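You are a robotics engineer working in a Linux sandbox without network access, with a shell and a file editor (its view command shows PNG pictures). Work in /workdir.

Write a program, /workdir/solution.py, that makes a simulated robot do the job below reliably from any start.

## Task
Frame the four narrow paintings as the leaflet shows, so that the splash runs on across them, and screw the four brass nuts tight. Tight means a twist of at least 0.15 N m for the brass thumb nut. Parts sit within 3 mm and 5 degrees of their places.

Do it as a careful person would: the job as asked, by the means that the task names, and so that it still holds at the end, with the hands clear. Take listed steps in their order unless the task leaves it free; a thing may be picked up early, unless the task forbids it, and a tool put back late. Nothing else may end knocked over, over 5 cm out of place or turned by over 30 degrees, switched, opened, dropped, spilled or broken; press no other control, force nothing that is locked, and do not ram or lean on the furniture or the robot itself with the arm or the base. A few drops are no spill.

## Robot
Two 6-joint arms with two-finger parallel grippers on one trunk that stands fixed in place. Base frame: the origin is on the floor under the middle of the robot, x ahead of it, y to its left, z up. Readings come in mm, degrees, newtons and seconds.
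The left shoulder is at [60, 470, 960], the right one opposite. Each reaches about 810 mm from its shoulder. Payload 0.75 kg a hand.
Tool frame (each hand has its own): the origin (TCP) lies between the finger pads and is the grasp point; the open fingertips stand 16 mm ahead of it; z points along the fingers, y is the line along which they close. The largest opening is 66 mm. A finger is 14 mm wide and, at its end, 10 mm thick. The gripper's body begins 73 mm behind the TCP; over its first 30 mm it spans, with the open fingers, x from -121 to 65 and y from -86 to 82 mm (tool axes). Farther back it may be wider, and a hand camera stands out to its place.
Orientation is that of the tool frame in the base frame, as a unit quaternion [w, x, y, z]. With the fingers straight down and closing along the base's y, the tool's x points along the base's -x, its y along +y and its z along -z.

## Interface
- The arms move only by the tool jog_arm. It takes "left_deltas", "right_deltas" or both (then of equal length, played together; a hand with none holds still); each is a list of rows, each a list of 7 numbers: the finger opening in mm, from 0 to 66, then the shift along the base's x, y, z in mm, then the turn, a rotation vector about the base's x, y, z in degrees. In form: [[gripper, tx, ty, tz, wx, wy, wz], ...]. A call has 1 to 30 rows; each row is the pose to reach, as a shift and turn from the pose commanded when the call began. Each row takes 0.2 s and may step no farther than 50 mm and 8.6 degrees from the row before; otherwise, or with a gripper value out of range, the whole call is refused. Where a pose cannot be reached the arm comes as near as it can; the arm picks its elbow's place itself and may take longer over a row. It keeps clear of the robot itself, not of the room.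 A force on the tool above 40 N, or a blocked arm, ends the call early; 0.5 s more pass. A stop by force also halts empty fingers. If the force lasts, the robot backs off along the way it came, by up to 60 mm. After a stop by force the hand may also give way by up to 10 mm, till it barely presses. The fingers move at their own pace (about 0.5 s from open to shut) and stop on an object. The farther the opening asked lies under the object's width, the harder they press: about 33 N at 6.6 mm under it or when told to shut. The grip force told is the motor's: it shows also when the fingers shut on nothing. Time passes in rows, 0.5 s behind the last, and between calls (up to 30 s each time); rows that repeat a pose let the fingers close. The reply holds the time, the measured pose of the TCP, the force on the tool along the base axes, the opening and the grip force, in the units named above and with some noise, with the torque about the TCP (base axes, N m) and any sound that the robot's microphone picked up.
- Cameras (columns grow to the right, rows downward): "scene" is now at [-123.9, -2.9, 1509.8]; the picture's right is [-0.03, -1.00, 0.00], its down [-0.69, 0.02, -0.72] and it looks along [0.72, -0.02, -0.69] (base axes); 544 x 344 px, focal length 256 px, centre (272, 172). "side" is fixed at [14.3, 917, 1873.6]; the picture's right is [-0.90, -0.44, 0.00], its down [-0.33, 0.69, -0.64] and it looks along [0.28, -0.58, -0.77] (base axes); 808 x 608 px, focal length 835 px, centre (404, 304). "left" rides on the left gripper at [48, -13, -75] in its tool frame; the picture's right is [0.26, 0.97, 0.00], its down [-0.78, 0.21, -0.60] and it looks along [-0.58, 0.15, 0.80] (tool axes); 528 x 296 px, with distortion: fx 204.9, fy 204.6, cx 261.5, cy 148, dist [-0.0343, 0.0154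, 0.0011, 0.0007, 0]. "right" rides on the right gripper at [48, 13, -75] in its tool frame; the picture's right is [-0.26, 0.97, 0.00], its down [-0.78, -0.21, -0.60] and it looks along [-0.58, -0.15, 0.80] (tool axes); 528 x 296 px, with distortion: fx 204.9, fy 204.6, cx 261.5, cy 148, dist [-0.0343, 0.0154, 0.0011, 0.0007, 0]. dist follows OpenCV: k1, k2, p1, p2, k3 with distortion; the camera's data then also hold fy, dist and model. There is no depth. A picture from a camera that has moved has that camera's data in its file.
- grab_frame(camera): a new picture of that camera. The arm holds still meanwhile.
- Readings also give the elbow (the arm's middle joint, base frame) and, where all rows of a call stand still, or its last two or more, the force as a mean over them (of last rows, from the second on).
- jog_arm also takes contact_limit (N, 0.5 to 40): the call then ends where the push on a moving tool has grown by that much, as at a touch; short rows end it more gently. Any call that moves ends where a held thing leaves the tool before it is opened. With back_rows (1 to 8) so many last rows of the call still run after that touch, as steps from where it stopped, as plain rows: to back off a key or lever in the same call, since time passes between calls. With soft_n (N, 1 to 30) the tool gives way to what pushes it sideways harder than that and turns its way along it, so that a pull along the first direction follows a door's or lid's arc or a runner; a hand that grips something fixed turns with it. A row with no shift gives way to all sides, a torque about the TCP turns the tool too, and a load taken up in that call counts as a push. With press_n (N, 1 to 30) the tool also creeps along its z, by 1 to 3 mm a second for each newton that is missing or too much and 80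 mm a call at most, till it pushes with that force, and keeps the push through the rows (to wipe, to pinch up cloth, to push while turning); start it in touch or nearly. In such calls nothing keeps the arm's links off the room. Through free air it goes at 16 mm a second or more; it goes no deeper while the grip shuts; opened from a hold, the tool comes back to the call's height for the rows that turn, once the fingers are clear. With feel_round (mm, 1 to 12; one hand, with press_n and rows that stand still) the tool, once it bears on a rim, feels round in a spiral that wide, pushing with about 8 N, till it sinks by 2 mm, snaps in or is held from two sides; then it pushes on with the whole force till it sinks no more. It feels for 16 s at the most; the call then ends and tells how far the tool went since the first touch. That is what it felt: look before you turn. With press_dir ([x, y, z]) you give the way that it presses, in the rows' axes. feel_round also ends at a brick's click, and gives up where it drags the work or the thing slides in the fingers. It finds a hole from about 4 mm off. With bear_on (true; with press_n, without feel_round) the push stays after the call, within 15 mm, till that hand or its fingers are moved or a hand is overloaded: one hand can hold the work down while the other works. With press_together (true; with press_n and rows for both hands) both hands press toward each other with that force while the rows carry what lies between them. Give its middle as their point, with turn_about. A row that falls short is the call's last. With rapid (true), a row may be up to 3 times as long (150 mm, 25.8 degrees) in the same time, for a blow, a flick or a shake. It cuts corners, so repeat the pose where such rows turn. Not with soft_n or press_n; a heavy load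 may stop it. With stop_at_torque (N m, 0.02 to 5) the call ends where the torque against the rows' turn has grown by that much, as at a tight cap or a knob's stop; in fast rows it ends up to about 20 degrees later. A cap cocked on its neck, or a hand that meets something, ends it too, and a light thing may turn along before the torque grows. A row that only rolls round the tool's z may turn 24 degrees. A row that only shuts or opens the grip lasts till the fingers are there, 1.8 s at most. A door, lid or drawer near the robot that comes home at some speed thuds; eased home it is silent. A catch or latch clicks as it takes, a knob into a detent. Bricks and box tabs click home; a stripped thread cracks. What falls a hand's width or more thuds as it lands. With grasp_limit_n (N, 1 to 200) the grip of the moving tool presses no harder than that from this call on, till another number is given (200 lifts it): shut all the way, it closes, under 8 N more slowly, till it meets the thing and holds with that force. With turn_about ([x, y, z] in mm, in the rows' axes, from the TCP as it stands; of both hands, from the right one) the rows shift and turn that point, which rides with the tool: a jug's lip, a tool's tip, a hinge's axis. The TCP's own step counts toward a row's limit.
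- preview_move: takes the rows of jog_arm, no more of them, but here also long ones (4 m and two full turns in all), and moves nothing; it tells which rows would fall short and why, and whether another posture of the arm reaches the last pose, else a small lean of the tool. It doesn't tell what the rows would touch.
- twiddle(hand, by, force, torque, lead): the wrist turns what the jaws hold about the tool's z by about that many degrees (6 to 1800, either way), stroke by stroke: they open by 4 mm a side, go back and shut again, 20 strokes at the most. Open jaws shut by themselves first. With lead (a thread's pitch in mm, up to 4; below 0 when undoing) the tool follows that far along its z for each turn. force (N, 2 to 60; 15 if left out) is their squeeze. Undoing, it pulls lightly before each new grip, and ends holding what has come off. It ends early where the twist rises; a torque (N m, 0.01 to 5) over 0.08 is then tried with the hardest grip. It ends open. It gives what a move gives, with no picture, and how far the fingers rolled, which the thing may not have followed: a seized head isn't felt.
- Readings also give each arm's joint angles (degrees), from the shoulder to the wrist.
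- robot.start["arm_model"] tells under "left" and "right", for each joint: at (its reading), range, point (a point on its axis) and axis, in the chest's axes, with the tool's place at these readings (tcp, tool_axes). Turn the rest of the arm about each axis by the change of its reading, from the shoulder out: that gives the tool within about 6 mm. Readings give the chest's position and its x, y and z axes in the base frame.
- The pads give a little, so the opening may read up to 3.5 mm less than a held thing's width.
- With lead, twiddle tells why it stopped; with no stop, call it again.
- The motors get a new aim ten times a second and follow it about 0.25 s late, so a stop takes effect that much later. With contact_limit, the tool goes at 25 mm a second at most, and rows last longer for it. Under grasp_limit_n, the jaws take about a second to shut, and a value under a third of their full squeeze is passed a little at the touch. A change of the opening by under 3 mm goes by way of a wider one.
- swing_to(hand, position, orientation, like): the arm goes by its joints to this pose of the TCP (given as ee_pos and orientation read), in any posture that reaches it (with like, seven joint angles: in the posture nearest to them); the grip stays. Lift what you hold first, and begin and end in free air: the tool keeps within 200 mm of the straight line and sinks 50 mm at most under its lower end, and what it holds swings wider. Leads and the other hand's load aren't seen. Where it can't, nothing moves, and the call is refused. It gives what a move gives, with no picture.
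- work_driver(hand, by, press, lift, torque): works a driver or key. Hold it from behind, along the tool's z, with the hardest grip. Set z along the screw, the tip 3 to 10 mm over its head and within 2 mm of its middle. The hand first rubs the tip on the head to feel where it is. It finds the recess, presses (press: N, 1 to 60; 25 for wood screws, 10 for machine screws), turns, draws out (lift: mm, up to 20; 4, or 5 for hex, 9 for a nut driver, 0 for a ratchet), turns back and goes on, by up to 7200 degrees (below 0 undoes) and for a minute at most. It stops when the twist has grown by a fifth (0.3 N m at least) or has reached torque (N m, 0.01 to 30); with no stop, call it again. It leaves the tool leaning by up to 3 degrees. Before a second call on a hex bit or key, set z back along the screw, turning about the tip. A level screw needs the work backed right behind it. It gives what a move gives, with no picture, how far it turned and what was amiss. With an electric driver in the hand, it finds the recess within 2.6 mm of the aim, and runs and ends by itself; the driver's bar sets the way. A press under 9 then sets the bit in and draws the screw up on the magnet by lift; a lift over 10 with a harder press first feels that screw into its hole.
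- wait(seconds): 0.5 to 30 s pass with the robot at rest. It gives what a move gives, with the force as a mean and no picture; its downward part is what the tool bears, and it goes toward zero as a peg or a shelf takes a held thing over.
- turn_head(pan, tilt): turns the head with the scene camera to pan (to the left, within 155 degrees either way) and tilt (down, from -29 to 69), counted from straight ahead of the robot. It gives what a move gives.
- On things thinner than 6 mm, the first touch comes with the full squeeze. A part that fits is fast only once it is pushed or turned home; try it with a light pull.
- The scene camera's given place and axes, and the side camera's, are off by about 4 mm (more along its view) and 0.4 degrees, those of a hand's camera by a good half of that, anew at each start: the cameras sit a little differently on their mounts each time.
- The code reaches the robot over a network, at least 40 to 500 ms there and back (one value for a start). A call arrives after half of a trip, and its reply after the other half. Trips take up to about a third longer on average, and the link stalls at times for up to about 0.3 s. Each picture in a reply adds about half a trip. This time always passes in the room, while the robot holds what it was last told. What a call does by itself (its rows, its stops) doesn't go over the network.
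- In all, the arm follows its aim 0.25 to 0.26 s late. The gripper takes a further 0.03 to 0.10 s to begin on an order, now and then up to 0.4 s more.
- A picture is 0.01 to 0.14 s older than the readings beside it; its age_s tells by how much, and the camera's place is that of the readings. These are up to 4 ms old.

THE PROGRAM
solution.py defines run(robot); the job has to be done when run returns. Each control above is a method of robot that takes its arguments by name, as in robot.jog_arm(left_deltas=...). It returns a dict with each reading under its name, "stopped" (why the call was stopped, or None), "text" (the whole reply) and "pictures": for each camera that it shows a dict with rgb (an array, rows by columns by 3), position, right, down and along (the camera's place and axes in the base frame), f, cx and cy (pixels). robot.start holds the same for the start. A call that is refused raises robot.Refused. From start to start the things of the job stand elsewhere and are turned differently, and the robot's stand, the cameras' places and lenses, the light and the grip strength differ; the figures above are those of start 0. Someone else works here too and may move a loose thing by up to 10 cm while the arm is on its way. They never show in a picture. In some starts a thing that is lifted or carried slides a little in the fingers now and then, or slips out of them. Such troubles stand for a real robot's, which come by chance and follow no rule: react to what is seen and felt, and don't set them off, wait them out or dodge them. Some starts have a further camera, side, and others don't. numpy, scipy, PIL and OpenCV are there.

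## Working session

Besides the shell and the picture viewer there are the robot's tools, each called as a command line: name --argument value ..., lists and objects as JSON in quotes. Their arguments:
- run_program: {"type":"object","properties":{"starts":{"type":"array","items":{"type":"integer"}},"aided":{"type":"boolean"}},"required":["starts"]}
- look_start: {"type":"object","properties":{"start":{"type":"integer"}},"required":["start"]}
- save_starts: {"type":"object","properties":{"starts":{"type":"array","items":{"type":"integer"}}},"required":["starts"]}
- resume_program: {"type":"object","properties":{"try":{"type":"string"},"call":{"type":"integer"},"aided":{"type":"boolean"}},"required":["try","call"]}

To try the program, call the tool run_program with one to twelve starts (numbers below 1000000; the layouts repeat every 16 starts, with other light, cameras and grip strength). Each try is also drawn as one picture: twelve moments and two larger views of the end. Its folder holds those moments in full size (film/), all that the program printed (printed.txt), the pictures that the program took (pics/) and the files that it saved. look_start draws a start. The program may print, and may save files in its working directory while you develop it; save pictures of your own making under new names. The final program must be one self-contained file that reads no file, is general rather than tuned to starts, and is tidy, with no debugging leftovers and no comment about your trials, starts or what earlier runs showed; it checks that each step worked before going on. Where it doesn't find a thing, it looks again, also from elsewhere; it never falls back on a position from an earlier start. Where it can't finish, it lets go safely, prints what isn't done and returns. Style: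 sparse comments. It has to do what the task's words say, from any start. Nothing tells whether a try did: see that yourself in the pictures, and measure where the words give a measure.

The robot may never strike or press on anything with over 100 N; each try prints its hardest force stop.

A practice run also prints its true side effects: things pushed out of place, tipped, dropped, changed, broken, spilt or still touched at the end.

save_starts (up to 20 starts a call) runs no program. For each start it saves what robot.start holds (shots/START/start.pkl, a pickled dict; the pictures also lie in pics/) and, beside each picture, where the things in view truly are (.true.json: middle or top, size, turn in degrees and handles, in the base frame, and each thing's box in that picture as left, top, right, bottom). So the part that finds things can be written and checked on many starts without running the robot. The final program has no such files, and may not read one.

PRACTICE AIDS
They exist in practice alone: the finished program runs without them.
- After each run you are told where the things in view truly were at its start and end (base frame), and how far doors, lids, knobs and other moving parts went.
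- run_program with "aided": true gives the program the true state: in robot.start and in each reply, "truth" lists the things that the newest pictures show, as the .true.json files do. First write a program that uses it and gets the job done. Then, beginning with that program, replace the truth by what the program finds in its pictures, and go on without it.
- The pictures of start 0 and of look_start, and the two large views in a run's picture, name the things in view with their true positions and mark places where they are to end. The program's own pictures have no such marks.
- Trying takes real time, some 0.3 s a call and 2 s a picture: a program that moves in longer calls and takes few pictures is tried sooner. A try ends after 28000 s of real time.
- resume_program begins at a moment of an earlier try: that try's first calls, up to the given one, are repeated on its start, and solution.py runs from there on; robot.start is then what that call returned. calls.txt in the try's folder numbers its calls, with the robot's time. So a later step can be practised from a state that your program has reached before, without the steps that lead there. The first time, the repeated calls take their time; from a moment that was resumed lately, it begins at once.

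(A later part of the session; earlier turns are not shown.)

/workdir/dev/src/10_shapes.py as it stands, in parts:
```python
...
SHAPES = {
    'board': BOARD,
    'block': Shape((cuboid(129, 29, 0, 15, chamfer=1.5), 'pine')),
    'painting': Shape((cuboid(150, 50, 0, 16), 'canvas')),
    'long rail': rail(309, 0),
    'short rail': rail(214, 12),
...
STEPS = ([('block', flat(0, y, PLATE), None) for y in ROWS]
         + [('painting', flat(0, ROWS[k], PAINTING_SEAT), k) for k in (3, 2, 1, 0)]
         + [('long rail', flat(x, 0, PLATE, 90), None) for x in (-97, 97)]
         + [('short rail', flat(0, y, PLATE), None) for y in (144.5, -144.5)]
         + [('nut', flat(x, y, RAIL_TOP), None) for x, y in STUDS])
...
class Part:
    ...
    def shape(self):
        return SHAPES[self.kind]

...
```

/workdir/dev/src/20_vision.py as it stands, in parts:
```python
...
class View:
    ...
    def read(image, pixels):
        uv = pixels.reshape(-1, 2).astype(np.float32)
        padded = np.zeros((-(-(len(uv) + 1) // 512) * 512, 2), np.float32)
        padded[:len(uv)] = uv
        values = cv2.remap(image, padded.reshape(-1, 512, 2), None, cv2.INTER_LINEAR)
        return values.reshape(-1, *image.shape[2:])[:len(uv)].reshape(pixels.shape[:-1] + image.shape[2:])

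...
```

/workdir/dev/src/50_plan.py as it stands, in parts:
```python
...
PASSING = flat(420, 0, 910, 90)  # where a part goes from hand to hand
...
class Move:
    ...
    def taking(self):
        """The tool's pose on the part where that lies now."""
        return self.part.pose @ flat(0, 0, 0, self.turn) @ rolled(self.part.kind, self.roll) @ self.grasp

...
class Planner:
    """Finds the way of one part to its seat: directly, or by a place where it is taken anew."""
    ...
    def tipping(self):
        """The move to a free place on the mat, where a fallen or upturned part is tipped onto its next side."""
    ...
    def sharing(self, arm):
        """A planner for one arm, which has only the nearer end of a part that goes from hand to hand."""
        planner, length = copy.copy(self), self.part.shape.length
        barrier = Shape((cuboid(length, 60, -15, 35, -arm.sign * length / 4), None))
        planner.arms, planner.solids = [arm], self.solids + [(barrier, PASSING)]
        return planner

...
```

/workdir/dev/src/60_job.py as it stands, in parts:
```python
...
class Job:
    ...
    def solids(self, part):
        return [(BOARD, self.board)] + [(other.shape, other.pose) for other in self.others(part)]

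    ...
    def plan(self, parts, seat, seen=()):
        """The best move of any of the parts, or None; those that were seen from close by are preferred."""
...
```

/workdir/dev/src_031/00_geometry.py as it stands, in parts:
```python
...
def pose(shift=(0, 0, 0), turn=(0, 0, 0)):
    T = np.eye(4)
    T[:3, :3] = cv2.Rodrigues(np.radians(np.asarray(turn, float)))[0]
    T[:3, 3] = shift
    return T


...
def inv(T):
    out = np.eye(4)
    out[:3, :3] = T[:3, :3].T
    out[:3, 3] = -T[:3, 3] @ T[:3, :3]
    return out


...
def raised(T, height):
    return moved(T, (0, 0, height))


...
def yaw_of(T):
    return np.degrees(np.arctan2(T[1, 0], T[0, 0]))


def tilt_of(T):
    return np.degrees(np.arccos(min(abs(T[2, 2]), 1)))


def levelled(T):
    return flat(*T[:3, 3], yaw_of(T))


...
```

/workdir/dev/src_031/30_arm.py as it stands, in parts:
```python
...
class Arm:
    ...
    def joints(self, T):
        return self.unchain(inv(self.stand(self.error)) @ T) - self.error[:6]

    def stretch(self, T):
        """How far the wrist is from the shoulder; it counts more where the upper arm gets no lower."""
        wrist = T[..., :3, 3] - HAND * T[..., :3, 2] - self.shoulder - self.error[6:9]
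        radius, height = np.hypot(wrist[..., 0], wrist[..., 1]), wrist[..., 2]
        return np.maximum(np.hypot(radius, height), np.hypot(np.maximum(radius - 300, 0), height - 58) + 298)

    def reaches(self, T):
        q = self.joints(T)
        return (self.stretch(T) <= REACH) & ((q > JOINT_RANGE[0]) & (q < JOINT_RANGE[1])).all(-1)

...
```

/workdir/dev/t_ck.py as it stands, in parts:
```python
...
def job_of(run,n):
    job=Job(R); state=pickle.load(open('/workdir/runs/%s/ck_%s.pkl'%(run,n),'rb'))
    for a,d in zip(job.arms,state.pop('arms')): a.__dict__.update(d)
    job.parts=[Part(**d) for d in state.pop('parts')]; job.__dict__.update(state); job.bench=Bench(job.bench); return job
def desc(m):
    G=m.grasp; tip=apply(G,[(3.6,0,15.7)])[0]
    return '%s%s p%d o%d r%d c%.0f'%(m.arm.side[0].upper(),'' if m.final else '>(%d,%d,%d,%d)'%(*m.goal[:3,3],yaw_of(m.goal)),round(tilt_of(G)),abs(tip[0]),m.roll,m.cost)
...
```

```bash
cd /workdir; cat dev/src/30_arm.py dev/src/45_bench.py
```

```text
# ---------------------------------------------------------------- the arms

DOWN = pose(turn=(0, 180, 0))
UPPER_ARM, FOREARM, HAND = np.array([59.55, 0, 300]), 300, 199.7
REACH = 598
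JOINT_RANGE = np.array([(-170, -100, 15, -100, 15, -170), (170, 69.5, 172, 100, 122, 170)])
MOUNT = {'left': pose((47.67, -12.68, -75), (-31.18, -23.98, 72.42)),
         'right': pose((47.67, 12.68, -75), (-25.71, -33.37, 100.78))}
# Doubt about the joint zeros, the arm's stand (shift, turn) and the camera's mount (shift, turn).
DOUBT = np.array([0.7, 0.7, 0.7, 3.5, 3.5, 3.5, 10, 10, 6, 0.4, 0.4, 0.7, 3, 2, 3, 0.25, 0.25, 0.25])


def orientation(quaternion):
    w, x, y, z = quaternion
    return Rotation.from_quat([x, y, z, w]).as_rotvec(degrees=True)


class Arm:
    """One arm. `error` maps its readings to true poses; `aim` is the commanded joint angles."""

    def __init__(self, robot, side):
        self.robot, self.side = robot, side
        self.sign = 1 if side == 'left' else -1
        self.shoulder = np.array([60, 470 * self.sign, 960.0])
        self.rest = flat(250, 570 * self.sign, 960) @ DOWN
        self.error = np.zeros(len(DOUBT))
        self.grip = 66
        self.take(robot.start)
        self.aim = None

    def chain(self, q):
        s = self.sign
        return (pose(self.shoulder, (0, 0, -s * q[0])) @ pose(turn=(0, q[1], 0))
                @ pose(UPPER_ARM, (0, q[2] - 90, 0)) @ pose((FOREARM, 0, 0), (-s * q[3], 0, 0))
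                @ pose(turn=(0, q[4], 0)) @ pose(turn=(-s * q[5], 0, 0)) @ pose((HAND, 0, 0), (0, 90, 0)))

    def unchain(self, T):
        x, y, z, tcp = np.moveaxis(T[..., :3, :], (-1, -2), (0, 1))
        wrist = ((tcp - HAND * z).T - self.shoulder).T
        a, b = np.linalg.norm(UPPER_ARM), FOREARM
        d = np.minimum(np.linalg.norm(wrist, axis=0), a + b - 0.5)
        bend = np.arctan2(UPPER_ARM[0], UPPER_ARM[2])
        pan = np.arctan2(wrist[1], wrist[0])
        rise = np.arctan2(wrist[2], np.hypot(*wrist[:2])) + np.arccos((a * a + d * d - b * b) / (2 * a * d))
        elbow = np.pi - np.arccos((a * a + b * b - d * d) / (2 * a * b)) + bend
        dip = elbow - rise - bend
        ahead = np.array([np.cos(pan) * np.cos(dip), np.sin(pan) * np.cos(dip), -np.sin(dip)])
        beside = np.array([-np.sin(pan), np.cos(pan), 0 * pan])
        roll = np.arctan2((beside * z).sum(0), -(np.cross(ahead, beside, axis=0) * z).sum(0))
        pitch = np.arccos(np.clip((ahead * z).sum(0), -1, 1))
        spin = np.arctan2((ahead * y).sum(0), -(ahead * x).sum(0))
        s = self.sign
        return np.degrees(np.stack([-s * pan, np.pi / 2 - rise - bend, elbow, -s * roll, pitch, -s * spin], -1))

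    def stand(self, error):
        return pose(self.shoulder + error[6:9], error[9:12]) @ pose(-self.shoulder)

    def tool_at(self, q, error):
        return self.stand(error) @ self.chain(q + error[:6])

    def camera_at(self, q, error):
        return self.tool_at(q, error) @ turned(moved(MOUNT[self.side], error[12:15]), error[15:])

    @property
    def tool(self):
        return self.tool_at(self.q, self.error)

    def joints(self, T):
        return self.unchain(inv(self.stand(self.error)) @ T) - self.error[:6]

    def stretch(self, T):
        """How far the wrist is from the shoulder; it counts more where the upper arm gets no lower."""
        wrist = T[..., :3, 3] - HAND * T[..., :3, 2] - self.shoulder - self.error[6:9]
        radius, height = np.hypot(wrist[..., 0], wrist[..., 1]), wrist[..., 2]
        return np.maximum(np.hypot(radius, height), np.hypot(np.maximum(radius - 300, 0), height - 58) + 298)

    def reaches(self, T):
        q = self.joints(T)
        return (self.stretch(T) <= REACH) & ((q > JOINT_RANGE[0]) & (q < JOINT_RANGE[1])).all(-1)

    def within_reach(self, T):
        """T, drawn level toward the shoulder as far as need be."""
        back = np.r_[unit((self.shoulder - T[:3, 3] + HAND * T[:3, 2])[:2]), 0]
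        for _ in range(200):
            if self.stretch(T) <= REACH:
                break
            T = moved(T, 2 * back)
        return T

    def take(self, reply):
        """Takes in a reply; the rounded joint angles and tool pose together give finer angles."""
        coarse = np.delete(reply[self.side + '_joint angles'], 2)
        read = pose(reply[self.side + '_ee_pos'], orientation(reply[self.side + '_orientation']))
        scale = np.array([0.1, 0.1, 0.1, 0.05, 0.05, 0.05])
        miss = lambda q: np.r_[gap(read, self.chain(q)) / scale, (q - coarse) / 0.04]
        slopes = np.transpose([miss(coarse + d) - miss(coarse) for d in 0.01 * np.eye(6)]) / 0.01
        self.q = coarse - np.linalg.lstsq(slopes, miss(coarse), rcond=None)[0]
        self.opening = reply[self.side + '_opening']
        self.reply = reply

    def play(self, q):
        """Where gravity leaves each joint from its aim, and how far friction holds it either way."""
        radius = np.hypot(*(apply(self.chain(q), (0, 0, -HAND)) - self.shoulder)[:2]) - 280
        low = np.array([-0.18, radius / 700, -0.2, -0.25, -0.25, -0.28])
        high = np.array([0.18, 1.7 + radius / 225, 0.88, 0.25, 0.25, 0.28])
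        return (low + high) / 2, (high - low) / 2

    def jog(self, rows, aim, **options):
        """Plays the rows, which end at the aim; tells whether they ran to their end."""
        self.take(self.robot.jog_arm(**{self.side + '_deltas': np.array(rows, float).tolist()}, **options))
        stopped = self.reply['stopped'] or 'out of reach' in self.reply['text'] and 'fell short'
        self.aim = self.q - self.play(self.q)[0] if stopped else aim
        if stopped and 'torque grew' not in stopped:
            raise Trouble(f'the {self.side} arm {stopped}')
        return not stopped

    def send(self, aims):
        while aims:
            start, rows = self.chain(self.aim), []
            for q in aims[:30]:
                T = self.chain(q)
                if rows and abs(q - self.aim).max() > 110:
                    break
                rows.append((self.grip, *(T - start)[:3, 3], *rotvec(T @ inv(start))))
            self.jog(rows, aims[len(rows) - 1], rapid=True)
            aims = aims[len(rows):]

    def roll(self, angle, step, openings=None, **options):
        """Turns the last joint alone; openings are those for the way and for its end."""
        turn, axis = self.sign * (self.aim[5] - angle), self.chain(self.aim)[:3, 2]
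        turns = np.linspace(0, turn, int(np.ceil(abs(turn) / step)) + 1)
        way, self.grip = openings or (self.grip, self.grip)
        rows = [(way, 0, 0, 0, *a * axis) for a in (*turns, turn)] + [(self.grip, 0, 0, 0, *turn * axis)]
        return self.jog(rows, np.r_[self.aim[:5], angle], **options)

    def path(self, start, goal, step):
        """Joint angles along the straight line between two postures, turning about the vertical."""
        A, B = self.tool_at(start, self.error), self.tool_at(goal, self.error)
        yaw = self.sign * (goal - start) @ (-1, 0, 0, 0, 0, 1)
        yaw += rotvec(pose(turn=(0, 0, -yaw)) @ B @ inv(A))[2]
        shift, lean = (B - A)[:3, 3], rotvec(pose(turn=(0, 0, -yaw)) @ B @ inv(A))
        least = max(np.linalg.norm(shift) / step, (abs(goal - start) / (6, 6, 9, 10, 10, 14)).max(), 2)
        for count in itertools.count(int(np.ceil(least))):
            route = [start]
            for t in np.arange(1, count) / count:
                t *= 1.5 - 0.5 * t * t
                q = self.joints(self.within_reach(moved(turned(turned(A, t * lean), (0, 0, t * yaw)), t * shift)))
                q[5] += 360 * np.round((route[-1][5] - q[5]) / 360)
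                route.append(np.clip(q, *JOINT_RANGE))
            route.append(goal)
            turns = [np.linalg.norm(gap(self.chain(a), self.chain(b))[3:]) for a, b in zip(route, route[1:])]
            if max(turns) < 22 or count > 60:
                return route[1:]

    def follow(self, route, pressing=False):
        """Goes through the postures, aiming off against gravity and friction."""
        aims, last, way = [], self.q, np.zeros(6)
        for q in route + route[-1:]:
            going = abs(q - last) > 0.06
            way, last = np.where(going, np.sign(q - last), way), np.where(going, q, last)
            way[1] = 1 if pressing else way[1]
            sag, friction = self.play(q)
            aims.append(q - sag + way * friction)
        self.send(aims + [route[-1] - sag])

    def move(self, *poses, step=40):
        postures = [self.q] + [np.clip(self.joints(T), *JOINT_RANGE) for T in poses]
        self.follow([q for a, b in zip(postures, postures[1:]) for q in self.path(a, b, step)])

    def settle(self, T, points, tolerance):
        """Nudges the joints till the points (in the tool's frame) are where T has them, in plan."""
        for _ in range(5):
            miss = (apply(self.tool, points) - apply(T, points))[:, :2]
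            if np.linalg.norm(miss, axis=1).max() < tolerance:
                return
            self.follow([self.joints(moved(T, (0, 0, np.clip(self.tool[2, 3] - T[2, 3], -1, 3))))])

    def feel(self, start, end, radius, sweep):
        """Sinks slowly from start to end while the light wrist joints alone circle and yaw."""
        way, route = gap(start, end), []
        for t in np.arange(1, 29) / 28:
            wrist = start @ pose(t * way[:3], t * way[3:]) @ pose((0, 0, -HAND))
            size, phase = (0.5 + t) * (t < 1), 8 * np.pi * t
            lean = np.r_[np.degrees(radius / HAND) * np.array([np.cos(phase), np.sin(phase)]), sweep * np.sin(0.75 * phase)]
            route.append(self.joints(turned(wrist, size * lean) @ pose((0, 0, HAND))))
        self.follow(route, pressing=True)

    def swing(self, T):
        """Goes by the joints, in free air; after it the commanded pose is known exactly."""
        q = self.joints(T)
        aim = q - self.play(q)[0]
        goal = self.chain(aim)
        x, y, z, w = Rotation.from_matrix(goal[:3, :3]).as_quat()
        self.take(self.robot.swing_to(hand=self.side, position=goal[:3, 3].tolist(),
                                      orientation=[float(v) for v in (w, x, y, z)],
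                                      like=np.insert(aim, 2, 0).tolist()))
        self.aim = aim

    def set_grip(self, opening):
        self.grip = opening
        self.send([self.aim] * 2)

    def look(self, margin=4):
        view = View(self.robot.grab_frame(camera=self.side)['pictures'][self.side],
                    self.camera_at(self.q, self.error))
        if margin is not None:
            view.cover_fingers(self.tool, self.opening, margin)
        return view


# ---------------------------------------------------------------- the workbench

class Bench:
    """The robot's stand, and the mat and leaflet, which lie round the place where the board is at first."""

    def __init__(self, board):
        self.origin = flat(*board[:2, 3], 0)
        self.mat = board[:2, 3] + np.array([(-140, -450), (230, 450)])
        self.area = board[:2, 3] + np.array([(-140, -660), (400, 660)])
        self.leaflet = apply(self.origin, [(x, y, z) for x, z in ((249, 741), (396, 1005), (440, 741)) for y in (-212, 212)])
        self.leaflet_faces = ConvexHull(self.leaflet).equations

    def inside_mat(self, points):
        """How far the points are inside the mat's edge."""
        return -distance_to(self.mat[None], np.asarray(points)[:, :2])

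    def height(self, points, solids=()):
        """The height of the bench at the points, or of the solids there that can bear something."""
        heights = np.where(self.inside_mat(points) > 0, MAT_TOP, TABLE_TOP) * 1.0
        for shape, T in solids:
            for box in shape.boxes if shape.length > 30 else ():
                top = T[2, 3] + (box[1, 2] - (points[:, :2] - T[:2, 3]) @ T[:2, 2]) / T[2, 2]
                over = distance_to(box[None, :, :2], apply(inv(T), np.c_[points[:, :2], top])[:, :2]) < 0
                heights[over] = np.maximum(heights, top)[over]
        return heights

    def ground(self, corners, step=8, solids=()):
        points = grid(np.arange(*corners[:, 0], step), np.arange(*corners[:, 1], step))
        return np.c_[points, self.height(points, solids)]

    def from_leaflet(self, points):
        return (points @ self.leaflet_faces[:, :3].T + self.leaflet_faces[:, 3]).max(1)

    def clearance(self, points):
        """How far the points are from the leaflet and from the robot's stand."""
        return np.minimum(self.from_leaflet(points), np.maximum(points[:, 0] - 200, points[:, 2] - 825))

    def candidates(self, view, kind, panel, area, solids=()):
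        """Places in the area that look like a part of the kind, the best first: (score, pose)."""
        shape, far = SHAPES[kind], view.eye[2] > 1300
        centres = self.ground(area, 3 if kind == 'nut' else 6 if panel is None else 9, solids)
        tops = centres + (0, 0, shape.height)
        pixels = view.project(tops)
        likely = (abs(pixels - view.centre) < view.centre).all(1) & (self.from_leaflet(centres + (0, 0, 40)) > 12)
        if panel is None:
            coloured, seen = view.read(view.colours[shape.colours[0]], pixels) > 0.4, view.sees(tops)
            likely &= coloured & seen if far or kind == 'nut' else coloured | ~seen
            rough, fine = (functools.partial(rate, view, kind, margin=margin) for margin in (8, 5 if far else 3))
        else:
            rough = fine = splash_rating(view, panel, np.linalg.norm(view.eye - tops.mean(0)))
        centres, turn = centres[likely], 0 if kind == 'nut' else 300 / shape.length
        if not len(centres):
            return []
        yaws = np.arange(0, 180, 3 * turn or 180) if panel is None else np.arange(0, 360, 12)
        scores = np.array([rough(np.c_[centres, np.full(len(centres), yaw)]) for yaw in yaws])
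        places, scores, found = np.c_[centres, yaws[scores.argmax(0)]], scores.max(0), []
        while len(found) < 9 and scores.max() > 0.2:
            best = places[scores.argmax()]
            scores[np.linalg.norm(places[:, :2] - best[:2], axis=1) < max(shape.width * 0.7, 18)] = 0
            place, score = climb(fine, best, [(3, 2 * turn), (2, turn), (1.2, turn / 2)][panel is None:])
            found.append((score, flat(*place)))
        return sorted((offer for offer in found if offer[0] > (0.33 if panel is None else 0.6)), key=lambda offer: -offer[0])

    def detect(self, view, board):
        """All the parts; those that do not show apart from the others are lost."""
        parts = [Part(kind, board, 'lost', panel) for kind, _, panel in STEPS]
        taken, view = [('board', board)], view.without([self.leaflet], 0)
        for group in (['painting'], ['long rail', 'short rail', 'block'], ['nut']):
            if 'nut' in group:
                view.cover([apply(T, SHAPES[kind].corners) for kind, T in taken if kind == 'painting'], 0)
            sorts = {(part.kind, part.panel) for part in parts if part.kind in group}
            offers = [(score, T, sort) for sort in sorts for score, T in self.candidates(view, *sort, self.area)]
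            shown = lambda T, kind: view.sees(apply(T, plan_points(kind))).mean()
            for _, T, sort in sorted(offers, key=lambda offer: -offer[0] * (2 + shown(offer[1], offer[2][0]))):
                part = next((part for part in parts if (part.kind, part.panel, part.state) == (*sort, 'lost')), None)
                if part and all(apart(part.kind, T, *rival) > -6 for rival in taken):
                    part.pose, part.state = T, 'loose'
                    taken.append((part.kind, T))
        return parts

    def rest(self, kind, T, solids):
        """The pose in which a part comes to lie when it is lowered at T."""
        plan = plan_points(kind) * (0.98, 0.85, 1)
        heights = self.height(apply(T, plan), solids)
        a, b, z = linprog((0, 0, 1), -(plan + (0, 0, 1)), -heights, bounds=[(-0.6, 0.6), (-0.6, 0.6), (0, None)]).x
        return raised(T, z - T[2, 3]) @ pose(turn=np.degrees(np.arctan([b, -a, 0])))

    def lies(self, view, name, T, solids):
        """The ways in which a part that is seen at T may lie there: (kind, pose)."""
        ray = view.eye - apply(T, (0, 0, SHAPES[name].height))
        at = lambda z: moved(T, (z - T[2, 3]) * ray / ray[2])
        heights = self.height(apply(T, plan_points(name)), solids)
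        if name == 'nut':
            levels = np.unique(np.percentile(heights, (10, 50, 90), method='nearest').round())
            poses = [at(z) for z in levels if z == levels[-1] or self.height(apply(at(z), lathe([(8, 0)])), solids).max() < z + 7]
            forms = [('fallen ', yaw) for yaw in range(0, 180, 30)]
        else:
            resting, level = self.rest(name, at(self.rest(name, T, solids)[2, 3]), solids), at(np.median(heights))
            half = gap(resting, level) / 2
            poses = [resting, level, resting @ pose(half[:3], half[3:])] if abs(half).max() > 0.2 else [level]
            forms = [('fallen ', 0), ('fallen ', 180), ('upturned ', 0)][:{'painting': 0, 'block': 1}.get(name)]
        return [(form + name, U @ flat(0, 0, 0, yaw)) for form, yaw in [('', 0)] + forms for U in poses]

    def refine(self, view, kind, T, others, loosely):
        """Fits a loose part's pose; at the mat's edge or on other parts it may lie aslant."""
        inside = self.inside_mat(apply(T, plan_points(kind)))
        level = tilt_of(T) < 0.4 and (inside.min() > 4 or inside.max() < -4)
        lean = 0.3 if level and not loosely else 1
        tilts = np.minimum(lean ** 3 * 350 / np.array([SHAPES[kind].width, SHAPES[kind].length]), 8) + 0.2
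        turns = (0.01, tilts[1], 20) if kind == 'fallen nut' else (*tilts, 0.01 if kind in ROUND else 3)
        found = fit(view, [(SHAPES[kind], np.eye(4))], T, [4, 4, 3.5 * lean, *turns], (6, 4, 2, 2), others)
        found.kind = kind
        return found

    def best_lie(self, view, guesses, others):
        """The best fit from any of the guesses (kind, pose)."""
        shifts = [(0, 0), (-6, 0), (6, 0), (0, -4), (0, 4)] + [(x, 0) for x in (-14, 14, -22, 22) if 'nut' not in guesses[0][0]]
        for loosely in (False, True):
            found = best_fit(best_fit((self.refine(view, kind, T @ pose((x, y, 0)), others, loosely) for kind, T in guesses), 1)
                             for x, y in shifts)
            if found.match > 0.72:
                break
        return found
```

```bash
cd /workdir; cat dev/t_ck.py dev/p_t.py dev/p_a.py dev/ck.sh dev/build.sh dev/hooks.py dev/keep.sh dev/ed.py
```

```text
exec(open('/workdir/dev/lib.py').read())
class R: start=pickle.load(open('/workdir/shots/0/start.pkl','rb'))
def job_of(run,n):
    job=Job(R); state=pickle.load(open('/workdir/runs/%s/ck_%s.pkl'%(run,n),'rb'))
    for a,d in zip(job.arms,state.pop('arms')): a.__dict__.update(d)
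    job.parts=[Part(**d) for d in state.pop('parts')]; job.__dict__.update(state); job.bench=Bench(job.bench); return job
def desc(m):
    G=m.grasp; tip=apply(G,[(3.6,0,15.7)])[0]
    return '%s%s p%d o%d r%d c%.0f'%(m.arm.side[0].upper(),'' if m.final else '>(%d,%d,%d,%d)'%(*m.goal[:3,3],yaw_of(m.goal)),round(tilt_of(G)),abs(tip[0]),m.roll,m.cost)
NOTES=[]
def note(*a): NOTES.append(' '.join(map(str,a)))
def truth_of(v):
    T=v['truth']; return T['things'] if isinstance(T,dict) else T or []
def job_at(n,v):
    job=Job(R); job.board=v['board']; job.bench=Bench(flat(*(v['mat'][0]+(140,450)),0)); job.parts=[Part(*p) for p in v['parts']]
    ck=job_of('%03d_start%d'%n,0)
    for p in job.parts:
        if p.kind=='painting' and p.panel is None:
            p.panel=int(np.argmin([abs((inv(job.board)@p.pose)[1,3]-y) for y in ROWS])) if p.state=='mounted' else min((o for o in ck.parts if o.kind=='painting'),key=lambda o:np.linalg.norm((o.pose-p.pose)[:2,3])).panel
    return job
def offset(n):
    v=[v for v in load(n)['views'] if not v['side']][1]
    return np.r_[v['board'][:2,3]-[t for t in truth_of(v) if 'backboard' in t['name']][0]['centre'][:2],0]
# the whole job, with parts tipped over on purpose and with drops
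CK = eval(open('/workdir/dev/ck.txt').read())
DROP_P, FORCE_TIPS = 0.12, True
ARMED = [False]
old_jog, old_hover = Arm.jog, Job.hover
def jog(arm, rows, aim, **k):
    if ARMED[0] and len(rows) > 4:
        ARMED[0] = False
        n = RNG.integers(2, len(rows) - 1); wide = min(66, arm.opening + 9)
        old_jog(arm, rows[:n] + [(wide, *r[1:]) for r in rows[n:n + 1] * 2], aim, **k)
        arm.aim = arm.q - arm.play(arm.q)[0]; note('DROP at', arm.tool[:3, 3].round())
        arm.move(arm.within_reach(raised(arm.tool, 15))); arm.set_grip(0)
        raise Trouble('forced drop')
    return old_jog(arm, rows, aim, **k)
def hover(job, move, *a):
    ARMED[0] = RNG.random() < DROP_P and not QUIET[0]
    try: return old_hover(job, move, *a)
    finally: ARMED[0] = False
Arm.jog, Job.hover = jog, hover
def force_tip(job, name, times):
    parts = [p for p in job.parts if p.kind == name and p.state == 'loose']
    if not parts: return
    part = parts[RNG.integers(len(parts))]; seat = next(s for k, s, _ in STEPS if k == name)
    global tilts; keep = tilts; note('TRIAL', name, times); QUIET[0] = 1
    try:
        tilts = lambda part: [(tuple(-v for v in t), c) for t, c in keep(part)]
        job.plan = lambda parts, seat, seen=(): job.planner(parts[0]).tipping()
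        for k in range(times):
            job.fetch([part], seat); note('forced', desc(job.move)); job.put(job.move)
    except Trouble as t: note('TROUBLE forced', t); job.withdraw()
    finally: tilts = keep; del job.plan; QUIET[0] = 0
    part.state, part.kind = 'lost', name
def body(robot):
    global RNG
    if CK: job = restore(robot, '/workdir/runs/%s/ck_%d.pkl' % CK[:2])
    else: job = Job(robot); job.prepare(); save(job, 0)
    RNG = np.random.default_rng(int(job.board[0, 3] * 1000))
    for n, step in list(enumerate(STEPS))[CK[1] if CK else 0:CK[2] if CK else 16]:
        if FORCE_TIPS and n in (3, 9, 10, 12, 14) and RNG.random() < 0.6: force_tip(job, step[0], 1 + (RNG.random() < 0.35))
        job.do(step); save(job, n + 1)
    job.withdraw(); job.overview()
def run(robot): dev_run(robot, body)
import os
CK = eval(open('/workdir/dev/ck.txt').read())
def body(robot):
    if CK: job = restore(robot, '/workdir/runs/%s/ck_%d.pkl' % CK[:2])
    else: job = Job(robot); job.prepare(); save(job, 0)
    for n, step in list(enumerate(STEPS[k] for k in ORDER))[CK[1] if CK else 0:CK[2] if CK else 99]:
        job.do(step); save(job, n + 1)
    for arm in job.arms: job.park(arm)
    job.overview()
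def run(robot): dev_run(robot, body)
#!/bin/bash
# ck.sh body.py run from to : dev build that restores that checkpoint
cd /workdir; dev/build.sh $1 >/dev/null
if [ -n "$2" ]; then python - "$@" <<'P'
import sys,base64
s=open('solution.py').read(); _,_,run,a,b=sys.argv
s=s.replace("eval(open('/workdir/dev/ck.txt').read())",repr((run,int(a),int(b))))
s=s.replace("pickle.load(open(file, 'rb'))","pickle.loads(__import__('base64').b64decode(%r))"%base64.b64encode(open('runs/%s/ck_%s.pkl'%(run,a),'rb').read()))
open('solution.py','w').write(s)
P
grep "CHECKPOINT $3 " runs/$2/notes.txt; head -3 runs/$2/calls.txt | cut -c1-100
else sed -i "s|eval(open('/workdir/dev/ck.txt').read())|None|" solution.py; fi
#!/bin/bash
# build.sh            -> final program;  build.sh X.py -> dev build with hooks and dev/X.py
cd /workdir
if [ -z "$1" ]; then cat dev/src/*.py > solution.py; else cat dev/src/*.py dev/hooks.py dev/$1 > solution.py; fi
python -m py_compile solution.py && wc -l solution.py
# ======== dev hooks (not part of the final program)
import pickle, time, traceback
np.set_printoptions(precision=2, suppress=True, linewidth=200)
LOG = []
def note(*a):
    with open('notes.txt', 'a') as f: print('[%d %.0f]' % (SPY.n, SPY.t), *a, file=f)
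class Spy:
    def __init__(s, robot): s.robot, s.start, s.Refused, s.n, s.t, s.truth, s.pic = robot, robot.start, robot.Refused, 0, 0, {}, None
    def __getattr__(s, name):
        def call(**kw):
            r = getattr(s.robot, name)(**kw); s.n += 1; s.t = r.get('time', s.t)
            if name == 'grab_frame': s.pic = r['pictures'][kw['camera']]; s.truth = r.get('truth')
            else: LOG.append((s.n, name, kw, {k: v for k, v in r.items() if k not in ('pictures', 'truth')}))
            if r.get('stopped') and 'torque grew' not in r['stopped'] or 'out of reach' in r.get('text', ''): note('STOP', name, r.get('stopped') or r['text'][:150].replace('\n', ' '))
            return r
        return call
def wrap(owner, name, after):
    old = owner[name] if isinstance(owner, dict) else getattr(owner, name)
    def new(*a, **k):
        r = old(*a, **k); after(r, *a, **k); return r
    owner.__setitem__(name, new) if isinstance(owner, dict) else setattr(owner, name, new)
VIEWS = []
def keep(view, job, arm=None, margin=4):
    view.n = SPY.n
    VIEWS.append(dict(n=SPY.n, pic={k: v for k, v in SPY.pic.items() if k != 'rgb'}, camera=view.camera.copy(), truth=SPY.truth, side=arm and arm.side,
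                      tool=arm and arm.tool, opening=arm and arm.opening, q=arm and arm.q, mat=job.bench.mat, tint=job.tints[arm.side if arm else 'scene'][1], board=job.board, tag=getattr(job, 'tag', None),
                      parts=[(p.kind, p.pose.copy(), p.state, p.panel) for p in getattr(job, 'parts', [])]))
wrap(Job, 'look', keep); wrap(Job, 'overview', keep)
FITS = []
QUIET = [0]
def keepfit(r, view, members, guess, sigma, radii=None, others=()):
    names = {id(v): k for k, v in SHAPES.items()}
    FITS.append(dict(n=SPY.n, members=[(names.get(id(s), 'tip'), p) for s, p in members], guess=guess, sigma=sigma, radii=radii, pose=r.pose, camera=view.camera.copy(),
                     others=[(names.get(id(s), 'tip'), p) for s, p in others], match=r.match, seen=r.seen))
    note('  fit', names.get(id(members[0][0]), 'tip'), 'm %.2f e %.2f n %d' % (r.match, r.ends, r.seen), 'd', gap(guess, r.pose).round(1), 'sd', (np.diag(np.linalg.inv(r.information + np.diag(1 / np.square(sigma)))) ** .5).round(1))
wrap(globals(), 'fit', keepfit)
wrap(Job, 'calibrate', lambda r, job, arm: note('cal', arm.side, arm.error))
wrap(Calibration, 'add', lambda r, c, t: note('  spread %.2f' % c.spread))
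MOVES = []
wrap(Arm, 'move', lambda r, arm, *p, **k: MOVES.append(dict(n=SPY.n, side=arm.side, goal=p[-1], got=arm.tool, want=arm.joints(p[-1]), q=arm.q)))
def true_of(part):
    T = SPY.truth; T = T['things'] if isinstance(T, dict) else T or []
    word = {'nut': 'nut', 'long rail': 'long', 'short rail': 'short', 'block': 'mounting', 'painting': 'painting'}[part.name]
    T = sorted((t for t in T if word in t['name']), key=lambda t: np.linalg.norm(np.array(t['centre']) - part.pose[:3, 3]))[:1]
    return ' '.join('%s y%d t%d' % (np.array(t['centre']).astype(int), t['yaw'], t['tilt']) for t in T)
wrap(Job, 'confirm', lambda r, job, part, *a, **k: note('  =>', r, part.kind, 'y%d' % yaw_of(part.pose), 'true', true_of(part)))
def desc(m):
    G = m.grasp; tip = apply(G, [(3.6, 0, 15.7)])[0]
    return '%s %s%s p%d o%d r%d c%.0f at %s' % (m.part.kind, m.arm.side, '' if m.final else '>(%d,%d,%d,%d)' % (*m.goal[:3, 3], yaw_of(m.goal)), round(tilt_of(G)), abs(tip[0]), m.roll, m.cost, m.part.pose[:3, 3].round())
wrap(Job, 'plan', lambda m, *a: note('plan', desc(m) if m else 'NONE'))
def truth_line(arm):
    T = SPY.grab_frame(camera=arm.side).get('truth'); T = T['things'] if isinstance(T, dict) else T or []
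    near = sorted((t for t in T if 'nut' in t['name']), key=lambda t: np.linalg.norm(np.array(t['centre']) - arm.tool[:3, 3]))[:1]
    VIEWS.append(dict(n=SPY.n, pic={k: v for k, v in SPY.pic.items() if k != 'rgb'}, camera=arm.camera_at(arm.q, arm.error), truth=SPY.truth, side=arm.side, tool=arm.tool, opening=arm.opening, q=arm.q, mat=VIEWS[-1]['mat'], tint=VIEWS[-1]['tint'], board=None, parts=[]))
    return ' '.join('%s y%d t%d' % (np.array(t['centre']).astype(int), t['yaw'], t['tilt']) for t in near + [t for t in T if 'board' in t['name']])
def rolled_note(r, arm, angle, step, **k):
    tq = arm.reply[arm.side + '_wrist_torque']; F = arm.reply[arm.side + '_contact_force']
    if 'stop_at_torque' in k: note('roll', k['stop_at_torque'], 'free' if r else 'STOPPED', 'j6 %.0f op %.1f tq %.2f F' % (arm.q[5], arm.opening, tq[2]), np.round(F), arm.tool[:3, 3].round(1), truth_line(arm) if 'stop_at_torque' in k and not r else '')
wrap(Arm, 'roll', rolled_note)
def save(job, name):
    robot, job.robot = job.robot, None
    for a in job.arms: a.robot = None
    state = dict(job.__dict__, arms=[dict(a.__dict__, reply=None) for a in job.arms], parts=[p.__dict__ for p in job.parts], bench=job.bench.origin)
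    pickle.dump(state, open('ck_%s.pkl' % name, 'wb')); note('CHECKPOINT', name, 'call', SPY.n)
    job.robot = robot
    for a in job.arms: a.robot = robot
def restore(robot, file):
    job = Job(robot); state = pickle.load(open(file, 'rb'))
    for a, d in zip(job.arms, state.pop('arms')): a.__dict__.update(d); a.robot = robot
    job.parts = [Part(**d) for d in state.pop('parts')]
    job.__dict__.update(state); job.robot = robot
    job.bench = Bench(job.bench)
    return job
def dev_run(robot, body):
    global SPY
    SPY = Spy(robot); t = time.time()
    try: body(SPY)
    except Exception: note(traceback.format_exc()); print(traceback.format_exc()[-45:].strip())
    finally:
        pickle.dump(dict(log=LOG, views=VIEWS, fits=FITS, moves=MOVES), open('log.pkl', 'wb'))
        print('calls', SPY.n, 'sim %.0f real %.0f' % (SPY.t, time.time() - t))
#!/bin/bash
for d in /workdir/runs/$1_start*; do cp -rl $d/pics /workdir/data/$(basename $d); done
def edit(file,*pairs):
    file='/workdir/dev/'+file; s=open(file).read()
    for a,b in pairs:
        assert a in s,(file,a)
        s=s.replace(a,b)
    open(file,'w').write(s)
def between(file,a,b,new):
    file='/workdir/dev/'+file; s=open(file).read(); i=s.index(a); j=s.index(b,i) if b else len(s)
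    open(file,'w').write(s[:i]+new+s[j:])
```

```bash
cd /workdir; cat dev/lib.py; dev/ck.sh p_a.py; cat > dev/t_pass.py <<'E'
exec(open('dev/t_ck.py').read())
import time
for run,n,name,form in [('031_start112',8,'long rail','fallen '),('031_start112',10,'short rail','fallen '),('031_start113',0,'block','upturned '),('031_start113',0,'block','fallen '),('031_start117',8,'long rail','upturned '),('031_start118',10,'short rail','fallen '),('031_start125',8,'long rail','fallen '),('031_start125',8,'short rail','fallen ')]:
    try: job=job_of(run,n)
    except Exception as e: print(run,e); continue
    for part in [p for p in job.parts if p.kind==name and p.state=='loose'][:2]:
        part.kind=form+name; part.pose=levelled(part.pose); seat=next(s for k,s,_ in STEPS if k==name)
        t=time.time(); m=job.plan([part],seat)
        print(run,part.kind,part.pose[:3,3].round(),round(yaw_of(part.pose)),m and desc(m),'%.1fs'%(time.time()-t), 'w,h',part.shape.width,part.shape.height)
        if m and m.goal[2,3]==PASSING[2,3]:
            giver=m.arm; taker=job.arms[giver.side=='left']
            middle = raised(PASSING, part.shape.height / 2)
            roll = lambda angle: middle @ pose(turn=(-angle, 0, 0)) @ inv(middle)
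            anew = Part(part.next_kind, roll(90) @ PASSING @ part.shape.upright @ inv(SHAPES[part.next_kind].upright))
            t=time.time(); onward = Planner(job.arms, job.bench, job.board, anew, job.solids(part), 0).sharing(taker).tipping()
            print('   anew',anew.kind,anew.pose[:3,3].round(),round(yaw_of(anew.pose)),round(tilt_of(anew.pose)),anew.pose[2,2].round(),'onward',onward and desc(onward),'%.1fs'%(time.time()-t))
            for a in (0,30,60,90):
                T=roll(a)@m.goal@m.grasp; print('     ',a,T[:3,3].round(),T[:3,2].round(2),giver.joints(T).round(),giver.stretch(T).round(),giver.reaches(T))
            B=T@pose((0,0,-45)); print('      back',giver.joints(B).round(),giver.reaches(B))
            if onward: print('      taking',onward.taking[:3,3].round(),onward.taking[:3,2].round(2),onward.taking[:3,0].round(2),taker.joints(onward.taking).round())
        part.kind=name
E
timeout 500 python dev/t_pass.py
```

```text
import glob,pickle,json,sys,os
from PIL import Image
exec(''.join(open(f).read() for f in sorted(glob.glob('/workdir/dev/src/*.py'))))
np.set_printoptions(precision=2,suppress=True,linewidth=200)
sys.path.insert(0,'/workdir/dev'); from mont import mont
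KIND={'frame backboard':'board','mounting block':'block','narrow painting':'painting','long frame rail':'long rail','short frame rail':'short rail','brass thumb nut':'nut'}
def rundir(n): return '/workdir/runs/%03d_start%d'%n
def load(n): return pickle.load(open(rundir(n)+'/log.pkl','rb'))
TINTS={}
def view_of(n,v):
    pic=dict(v['pic']); pic['rgb']=np.array(Image.open(picfile(n,v['n'])).convert('RGB'))
    w=View(pic,v['camera'].copy())
    if v['side']: w.cover_fingers(v['tool'],v['opening'],4)
    w.bench=b=Bench(flat(*(v['mat'][0]+(140,450)),0)); key=(n,v['side'])
    TINTS[key]=max(TINTS.get(key,(1,(.14,.17))),w.mat_tint(b.ground(b.mat)),key=lambda t:t[0])
    w.sort_colours(v.get('tint',TINTS[key][1]),b.ground(b.area)); return w
def draw(w,items,scale=2,gamma=.8):
    a=cv2.resize((255*(w.rgb/255)**gamma).astype(np.uint8),None,fx=scale,fy=scale,interpolation=cv2.INTER_CUBIC)
    for kind,T,col in items:
        sh=SHAPES.get(kind,FINGERTIP)
        for k,e in sh.outline(apply(inv(T),w.eye)):
            P=apply(T,e[:,:3])
            for u in w.project(P[w.sees(P)]): cv2.circle(a,tuple(int(x) for x in np.round((u+.5)*scale-.5)),0 if scale<2 else 1,col,-1)
    return Image.fromarray(a)
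def things(s):
    th={}
    for f in glob.glob(f'/workdir/shots/{s%16}/pics/*.true.json'):
        for t in json.load(open(f))['things']: th[(t['name'],tuple(t['centre']))]=t
    return list(th.values())
def true_parts(s,board):
    T=things(s); b=[t for t in T if 'board' in t['name']][0]['centre']; out=[]
    for t in T:
        k=KIND[t['name']]
        out.append((k,board@flat(t['centre'][0]-b[0],t['centre'][1]-b[1],t['centre'][2]-t['size'][2]/2-746 if not t['tilt'] else t['centre'][2]-SHAPES[k].height/2-746,t['yaw']+90*(k in('painting','board'))),t['tilt']))
    return out
RUNS10=[(10,s) for s in (19,22,23,24,27,29)]
class Ax:
    C=dict(k=(0,0,0),c=(0,190,190),y=(200,170,0),r=(255,0,0),m=(255,0,255),b=(0,0,255),g=(0,160,0))
    def __init__(s,xr,yr,w=520,h=400,step=(.2,.2)):
        s.a=np.full((h,w,3),255,np.uint8); s.xr,s.yr,s.w,s.h=xr,yr,w,h
        for x in np.arange(np.ceil(xr[0]/step[0])*step[0],xr[1],step[0]): u=s.uv(x,0)[0]; cv2.line(s.a,(u,0),(u,h),(215,)*3); cv2.putText(s.a,'%g'%round(x,3),(u,h-3),0,.35,(0,0,0))
        for y in np.arange(np.ceil(yr[0]/step[1])*step[1],yr[1],step[1]): v=s.uv(0,y)[1]; cv2.line(s.a,(0,v),(w,v),(215,)*3); cv2.putText(s.a,'%g'%round(y,3),(0,v),0,.35,(0,0,0))
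    def uv(s,x,y): return int((x-s.xr[0])/(s.xr[1]-s.xr[0])*s.w),int((s.yr[1]-y)/(s.yr[1]-s.yr[0])*s.h)
    def plot(s,X,Y,c='k',r=1):
        for x,y in zip(X,Y): cv2.circle(s.a,s.uv(x,y),r,s.C[c],-1)
    def im(s): return Image.fromarray(s.a)

@functools.cache
def _pics(n):
    files=sorted((f for f in glob.glob(rundir(n)+'/pics/*.png') or glob.glob('/workdir/data/%03d_start%d/*.png'%n) if not os.path.basename(f).startswith('000')),key=lambda f:int(os.path.basename(f).split('_')[0]))
    calls=[v['n'] for v in load(n)['views']]
    return dict(zip(calls,files[-len(calls):]))
def picfile(n,call): return _pics(n)[call]
031_start112 fallen long rail [556.  42. 746.] 90 L>(420,0,910,90) p10 o114 r0 c5 0.2s w,h 24.0 20.0
   anew long rail [420.   0. 908.] 90 0 1.0 onward R>(457,-247,746,0) p0 o114 r0 c0 1.2s
      0 [420. 113. 935.] [-0.   -0.17 -0.98] [ 39.  27.  77.  14.  72. -51.] 511.0 True
      30 [413. 113. 933.] [ 0.49 -0.17 -0.85] [ 49.  15. 101. -19.  41. -26.] 435.0 True
      60 [407. 113. 927.] [ 0.85 -0.17 -0.49] [ 59.  16. 117. -87.  42.  39.] 367.0 True
      90 [405. 113. 920.] [ 0.98 -0.17 -0.  ] [  63.   31.  121. -117.   75.   67.] 406.0 False
      back [  69.   29.  126. -111.   80.   68.] False
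      taking [ 420. -110.  936.] [ 0.  0. -1.] [-0. -1. -0.] [ 47.  31.  68.  -2.  78. -47.]
031_start112 fallen long rail [605.  43. 746.] 90 L>(420,0,910,90) p20 o114 r-10 c9 0.1s w,h 24.0 20.0
   anew long rail [420.   0. 908.] 90 0 1.0 onward R>(457,-247,746,0) p0 o114 r0 c0 1.1s
      0 [420. 116. 936.] [-0.   -0.34 -0.94] [ 36.  23.  85.  24.  63. -59.] 488.0 True
      30 [412. 116. 934.] [ 0.47 -0.34 -0.81] [ 45.  11. 107.  -8.  29. -38.] 411.0 True
      60 [406. 116. 928.] [ 0.81 -0.34 -0.47] [  54.   13.  123. -107.   33.   55.] 340.0 False
      90 [404. 116. 920.] [ 0.94 -0.34 -0.  ] [  59.   28.  127. -131.   73.   74.] 396.0 False
      back [  64.   26.  134. -127.   78.   76.] False
      taking [ 420. -110.  936.] [ 0.  0. -1.] [-0. -1. -0.] [ 47.  31.  68.  -2.  78. -47.]
031_start112 fallen short rail [ 429. -375.  746.] 0 R>(420,0,910,90) p10 o68 r0 c2 0.1s w,h 24.0 20.0
   anew short rail [420.   0. 908.] 90 0 1.0 onward L>(427,322,746,0) p10 o68 r0 c0 0.5s
      0 [420. -67. 935.] [ 0.    0.17 -0.98] [ 48.  33.  66.   5.  71. -48.] 537.0 True
      30 [413. -67. 933.] [ 0.49  0.17 -0.85] [ 58.  22.  91. -29.  43. -24.] 466.0 True
      60 [407. -67. 927.] [ 0.85  0.17 -0.49] [ 67.  23. 106. -86.  43.  29.] 412.0 True
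      90 [405. -67. 920.] [ 0.98  0.17 -0.  ] [  71.   36.  109. -118.   71.   55.] 435.0 False
      back [  77.   34.  114. -113.   75.   57.] False
      taking [420.  67. 937.] [-0.   -0.17 -0.98] [ 0.    0.98 -0.17] [ 43.  33.  65.  13.  76. -46.]
031_start112 fallen short rail [ 429. -324.  746.] 0 R>(420,0,910,90) p10 o68 r0 c2 0.1s w,h 24.0 20.0
   anew short rail [420.   0. 908.] 90 0 1.0 onward L>(427,322,746,0) p10 o68 r0 c0 0.5s
      0 [420. -67. 935.] [ 0.    0.17 -0.98] [ 48.  33.  66.   5.  71. -48.] 537.0 True
      30 [413. -67. 933.] [ 0.49  0.17 -0.85] [ 58.  22.  91. -29.  43. -24.] 466.0 True
      60 [407. -67. 927.] [ 0.85  0.17 -0.49] [ 67.  23. 106. -86.  43.  29.] 412.0 True
      90 [405. -67. 920.] [ 0.98  0.17 -0.  ] [  71.   36.  109. -118.   71.   55.] 435.0 False
      back [  77.   34.  114. -113.   75.   57.] False
      taking [420.  67. 937.] [-0.   -0.17 -0.98] [ 0.    0.98 -0.17] [ 43.  33.  65.  13.  76. -46.]
031_start113 upturned block [ 311. -256.  746.] 87 R>(420,0,910,90) p10 o50 r0 c3 0.2s w,h 29.0 15.000000000000004
   anew fallen block [420.  -0. 903.] 90 0 1.0 onward L>(453,390,751,0) p10 o50 r0 c7 2.9s
      0 [420. -49. 931.] [ 0.    0.17 -0.98] [ 46.  35.  63.   9.  74. -47.] 546.0 True
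      30 [413. -49. 929.] [ 0.49  0.17 -0.85] [ 56.  24.  88. -25.  44. -23.] 475.0 True
      60 [408. -49. 924.] [ 0.85  0.17 -0.49] [ 65.  25. 103. -83.  44.  29.] 421.0 True
      90 [407. -49. 918.] [ 0.98  0.17 -0.  ] [  69.   38.  106. -114.   71.   56.] 444.0 False
      back [  74.   35.  112. -110.   76.   58.] False
      taking [420.  49. 937.] [-0.   -0.17 -0.98] [ 0.    0.98 -0.17] [ 46.  38.  57.  11.  77. -43.]
031_start113 upturned block [ 579. -244.  746.] 119 R>(420,0,910,90) p10 o50 r0 c3 0.1s w,h 29.0 15.000000000000004
   anew fallen block [420.  -0. 903.] 90 0 1.0 onward L>(453,390,751,0) p10 o50 r0 c7 3.2s
      0 [420. -49. 931.] [ 0.    0.17 -0.98] [ 46.  35.  63.   9.  74. -47.] 546.0 True
      30 [413. -49. 929.] [ 0.49  0.17 -0.85] [ 56.  24.  88. -25.  44. -23.] 475.0 True
      60 [408. -49. 924.] [ 0.85  0.17 -0.49] [ 65.  25. 103. -83.  44.  29.] 421.0 True
      90 [407. -49. 918.] [ 0.98  0.17 -0.  ] [  69.   38.  106. -114.   71.   56.] 444.0 False
      back [  74.   35.  112. -110.   76.   58.] False
      taking [420.  49. 937.] [-0.   -0.17 -0.98] [ 0.    0.98 -0.17] [ 46.  38.  57.  11.  77. -43.]
031_start113 fallen block [ 311. -256.  746.] 87 R>(293,-258,751,-90) p10 o0 r0 c6 3.2s w,h 15.0 29.0
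031_start113 fallen block [ 579. -244.  746.] 119 R>(554,-258,751,90) p10 o0 r0 c5 3.7s w,h 15.0 29.0
031_start117 upturned long rail [550.   3. 746.] 91 L>(476,308,753,-59) p20 o114 r0 c10 5.3s w,h 20.0 24.0
031_start117 upturned long rail [600.   4. 746.] 90 L>(419,335,753,-30) p20 o114 r15 c15 4.7s w,h 20.0 24.0
031_start118 fallen short rail [ 429. -363.  746.] 0 R>(420,0,910,90) p10 o68 r0 c2 0.1s w,h 24.0 20.0
   anew short rail [420.   0. 908.] 90 0 1.0 onward L>(394,311,746,-30) p10 o68 r0 c0 0.5s
      0 [420. -67. 935.] [ 0.    0.17 -0.98] [ 44.  32.  68.  11.  72. -49.] 533.0 True
      30 [413. -67. 933.] [ 0.49  0.17 -0.85] [ 54.  20.  93. -23.  43. -25.] 461.0 True
      60 [407. -67. 927.] [ 0.85  0.17 -0.49] [ 64.  22. 108. -82.  43.  30.] 405.0 True
      90 [405. -67. 920.] [ 0.98  0.17 -0.  ] [  67.   35.  111. -113.   72.   58.] 430.0 False
      back [  73.   33.  116. -109.   76.   59.] False
      taking [420.  67. 937.] [-0.   -0.17 -0.98] [ 0.    0.98 -0.17] [ 45.  36.  61.   9.  78. -44.]
031_start118 fallen short rail [ 367. -459.  740.] 173 R>(420,0,910,90) p0 o68 r5 c5 0.1s w,h 24.0 20.0
   anew short rail [420.   0. 908.] 90 0 1.0 onward L>(394,311,746,-30) p10 o68 r0 c0 0.5s
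      0 [420. -64. 934.] [ 0.  0. -1.] [ 47.  38.  56.   3.  84. -44.] 560.0 True
      30 [413. -64. 932.] [ 0.5   0.   -0.87] [ 57.  26.  83. -27.  57. -21.] 490.0 True
      60 [408. -64. 927.] [ 0.87  0.   -0.5 ] [ 66.  26.  99. -72.  55.  22.] 438.0 True
      90 [406. -64. 920.] [ 1.  0. -0.] [  69.   39.  103. -102.   77.   50.] 455.0 False
      back [ 75.  37. 106. -97.  81.  51.] True
      taking [420.  67. 937.] [-0.   -0.17 -0.98] [ 0.    0.98 -0.17] [ 45.  36.  61.   9.  78. -44.]
031_start125 fallen long rail [610.  46. 746.] 90 L>(420,0,910,90) p20 o114 r-10 c9 0.1s w,h 24.0 20.0
   anew long rail [420.   0. 908.] 90 0 1.0 onward R>(509,-243,746,0) p0 o114 r0 c0 1.0s
      0 [420. 116. 936.] [-0.   -0.34 -0.94] [ 40.  23.  84.  16.  62. -53.] 489.0 True
      30 [412. 116. 934.] [ 0.47 -0.34 -0.81] [ 49.  12. 106. -18.  28. -31.] 414.0 True
      60 [406. 116. 928.] [ 0.81 -0.34 -0.47] [  58.   14.  122. -113.   34.   58.] 346.0 False
      90 [404. 116. 920.] [ 0.94 -0.34 -0.  ] [  62.   30.  126. -138.   73.   78.] 399.0 False
      back [  68.   27.  133. -133.   77.   79.] False
      taking [ 420. -110.  936.] [ 0.  0. -1.] [-0. -1. -0.] [ 46.  31.  69.  -1.  78. -44.]
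031_start125 fallen long rail [658.  48. 746.] 90 None 0.1s w,h 24.0 20.0
031_start125 fallen short rail [ 426. -453.  740.] 61 R>(420,0,910,90) p10 o68 r0 c3 0.1s w,h 24.0 20.0
   anew short rail [420.   0. 908.] 90 0 1.0 onward L>(449,296,746,0) p10 o68 r0 c0 0.6s
      0 [420. -67. 935.] [ 0.    0.17 -0.98] [ 47.  32.  68.   6.  71. -45.] 535.0 True
      30 [413. -67. 933.] [ 0.49  0.17 -0.85] [ 57.  21.  92. -28.  43. -20.] 463.0 True
      60 [407. -67. 927.] [ 0.85  0.17 -0.49] [ 66.  23. 107. -85.  44.  33.] 409.0 True
      90 [405. -67. 920.] [ 0.98  0.17 -0.  ] [  70.   36.  110. -116.   72.   59.] 433.0 False
      back [  76.   34.  115. -112.   76.   61.] False
      taking [420.  67. 937.] [-0.   -0.17 -0.98] [ 0.    0.98 -0.17] [ 47.  34.  64.   5.  76. -41.]
031_start125 fallen short rail [ 481. -317.  746.] 0 R>(420,0,910,90) p10 o68 r0 c2 0.1s w,h 24.0 20.0
   anew short rail [420.   0. 908.] 90 0 1.0 onward L>(449,296,746,0) p10 o68 r0 c0 0.6s
      0 [420. -67. 935.] [ 0.    0.17 -0.98] [ 47.  32.  68.   6.  71. -45.] 535.0 True
      30 [413. -67. 933.] [ 0.49  0.17 -0.85] [ 57.  21.  92. -28.  43. -20.] 463.0 True
      60 [407. -67. 927.] [ 0.85  0.17 -0.49] [ 66.  23. 107. -85.  44.  33.] 409.0 True
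      90 [405. -67. 920.] [ 0.98  0.17 -0.  ] [  70.   36.  110. -116.   72.   59.] 433.0 False
      back [  76.   34.  115. -112.   76.   61.] False
      taking [420.  67. 937.] [-0.   -0.17 -0.98] [ 0.    0.98 -0.17] [ 47.  34.  64.   5.  76. -41.]
```

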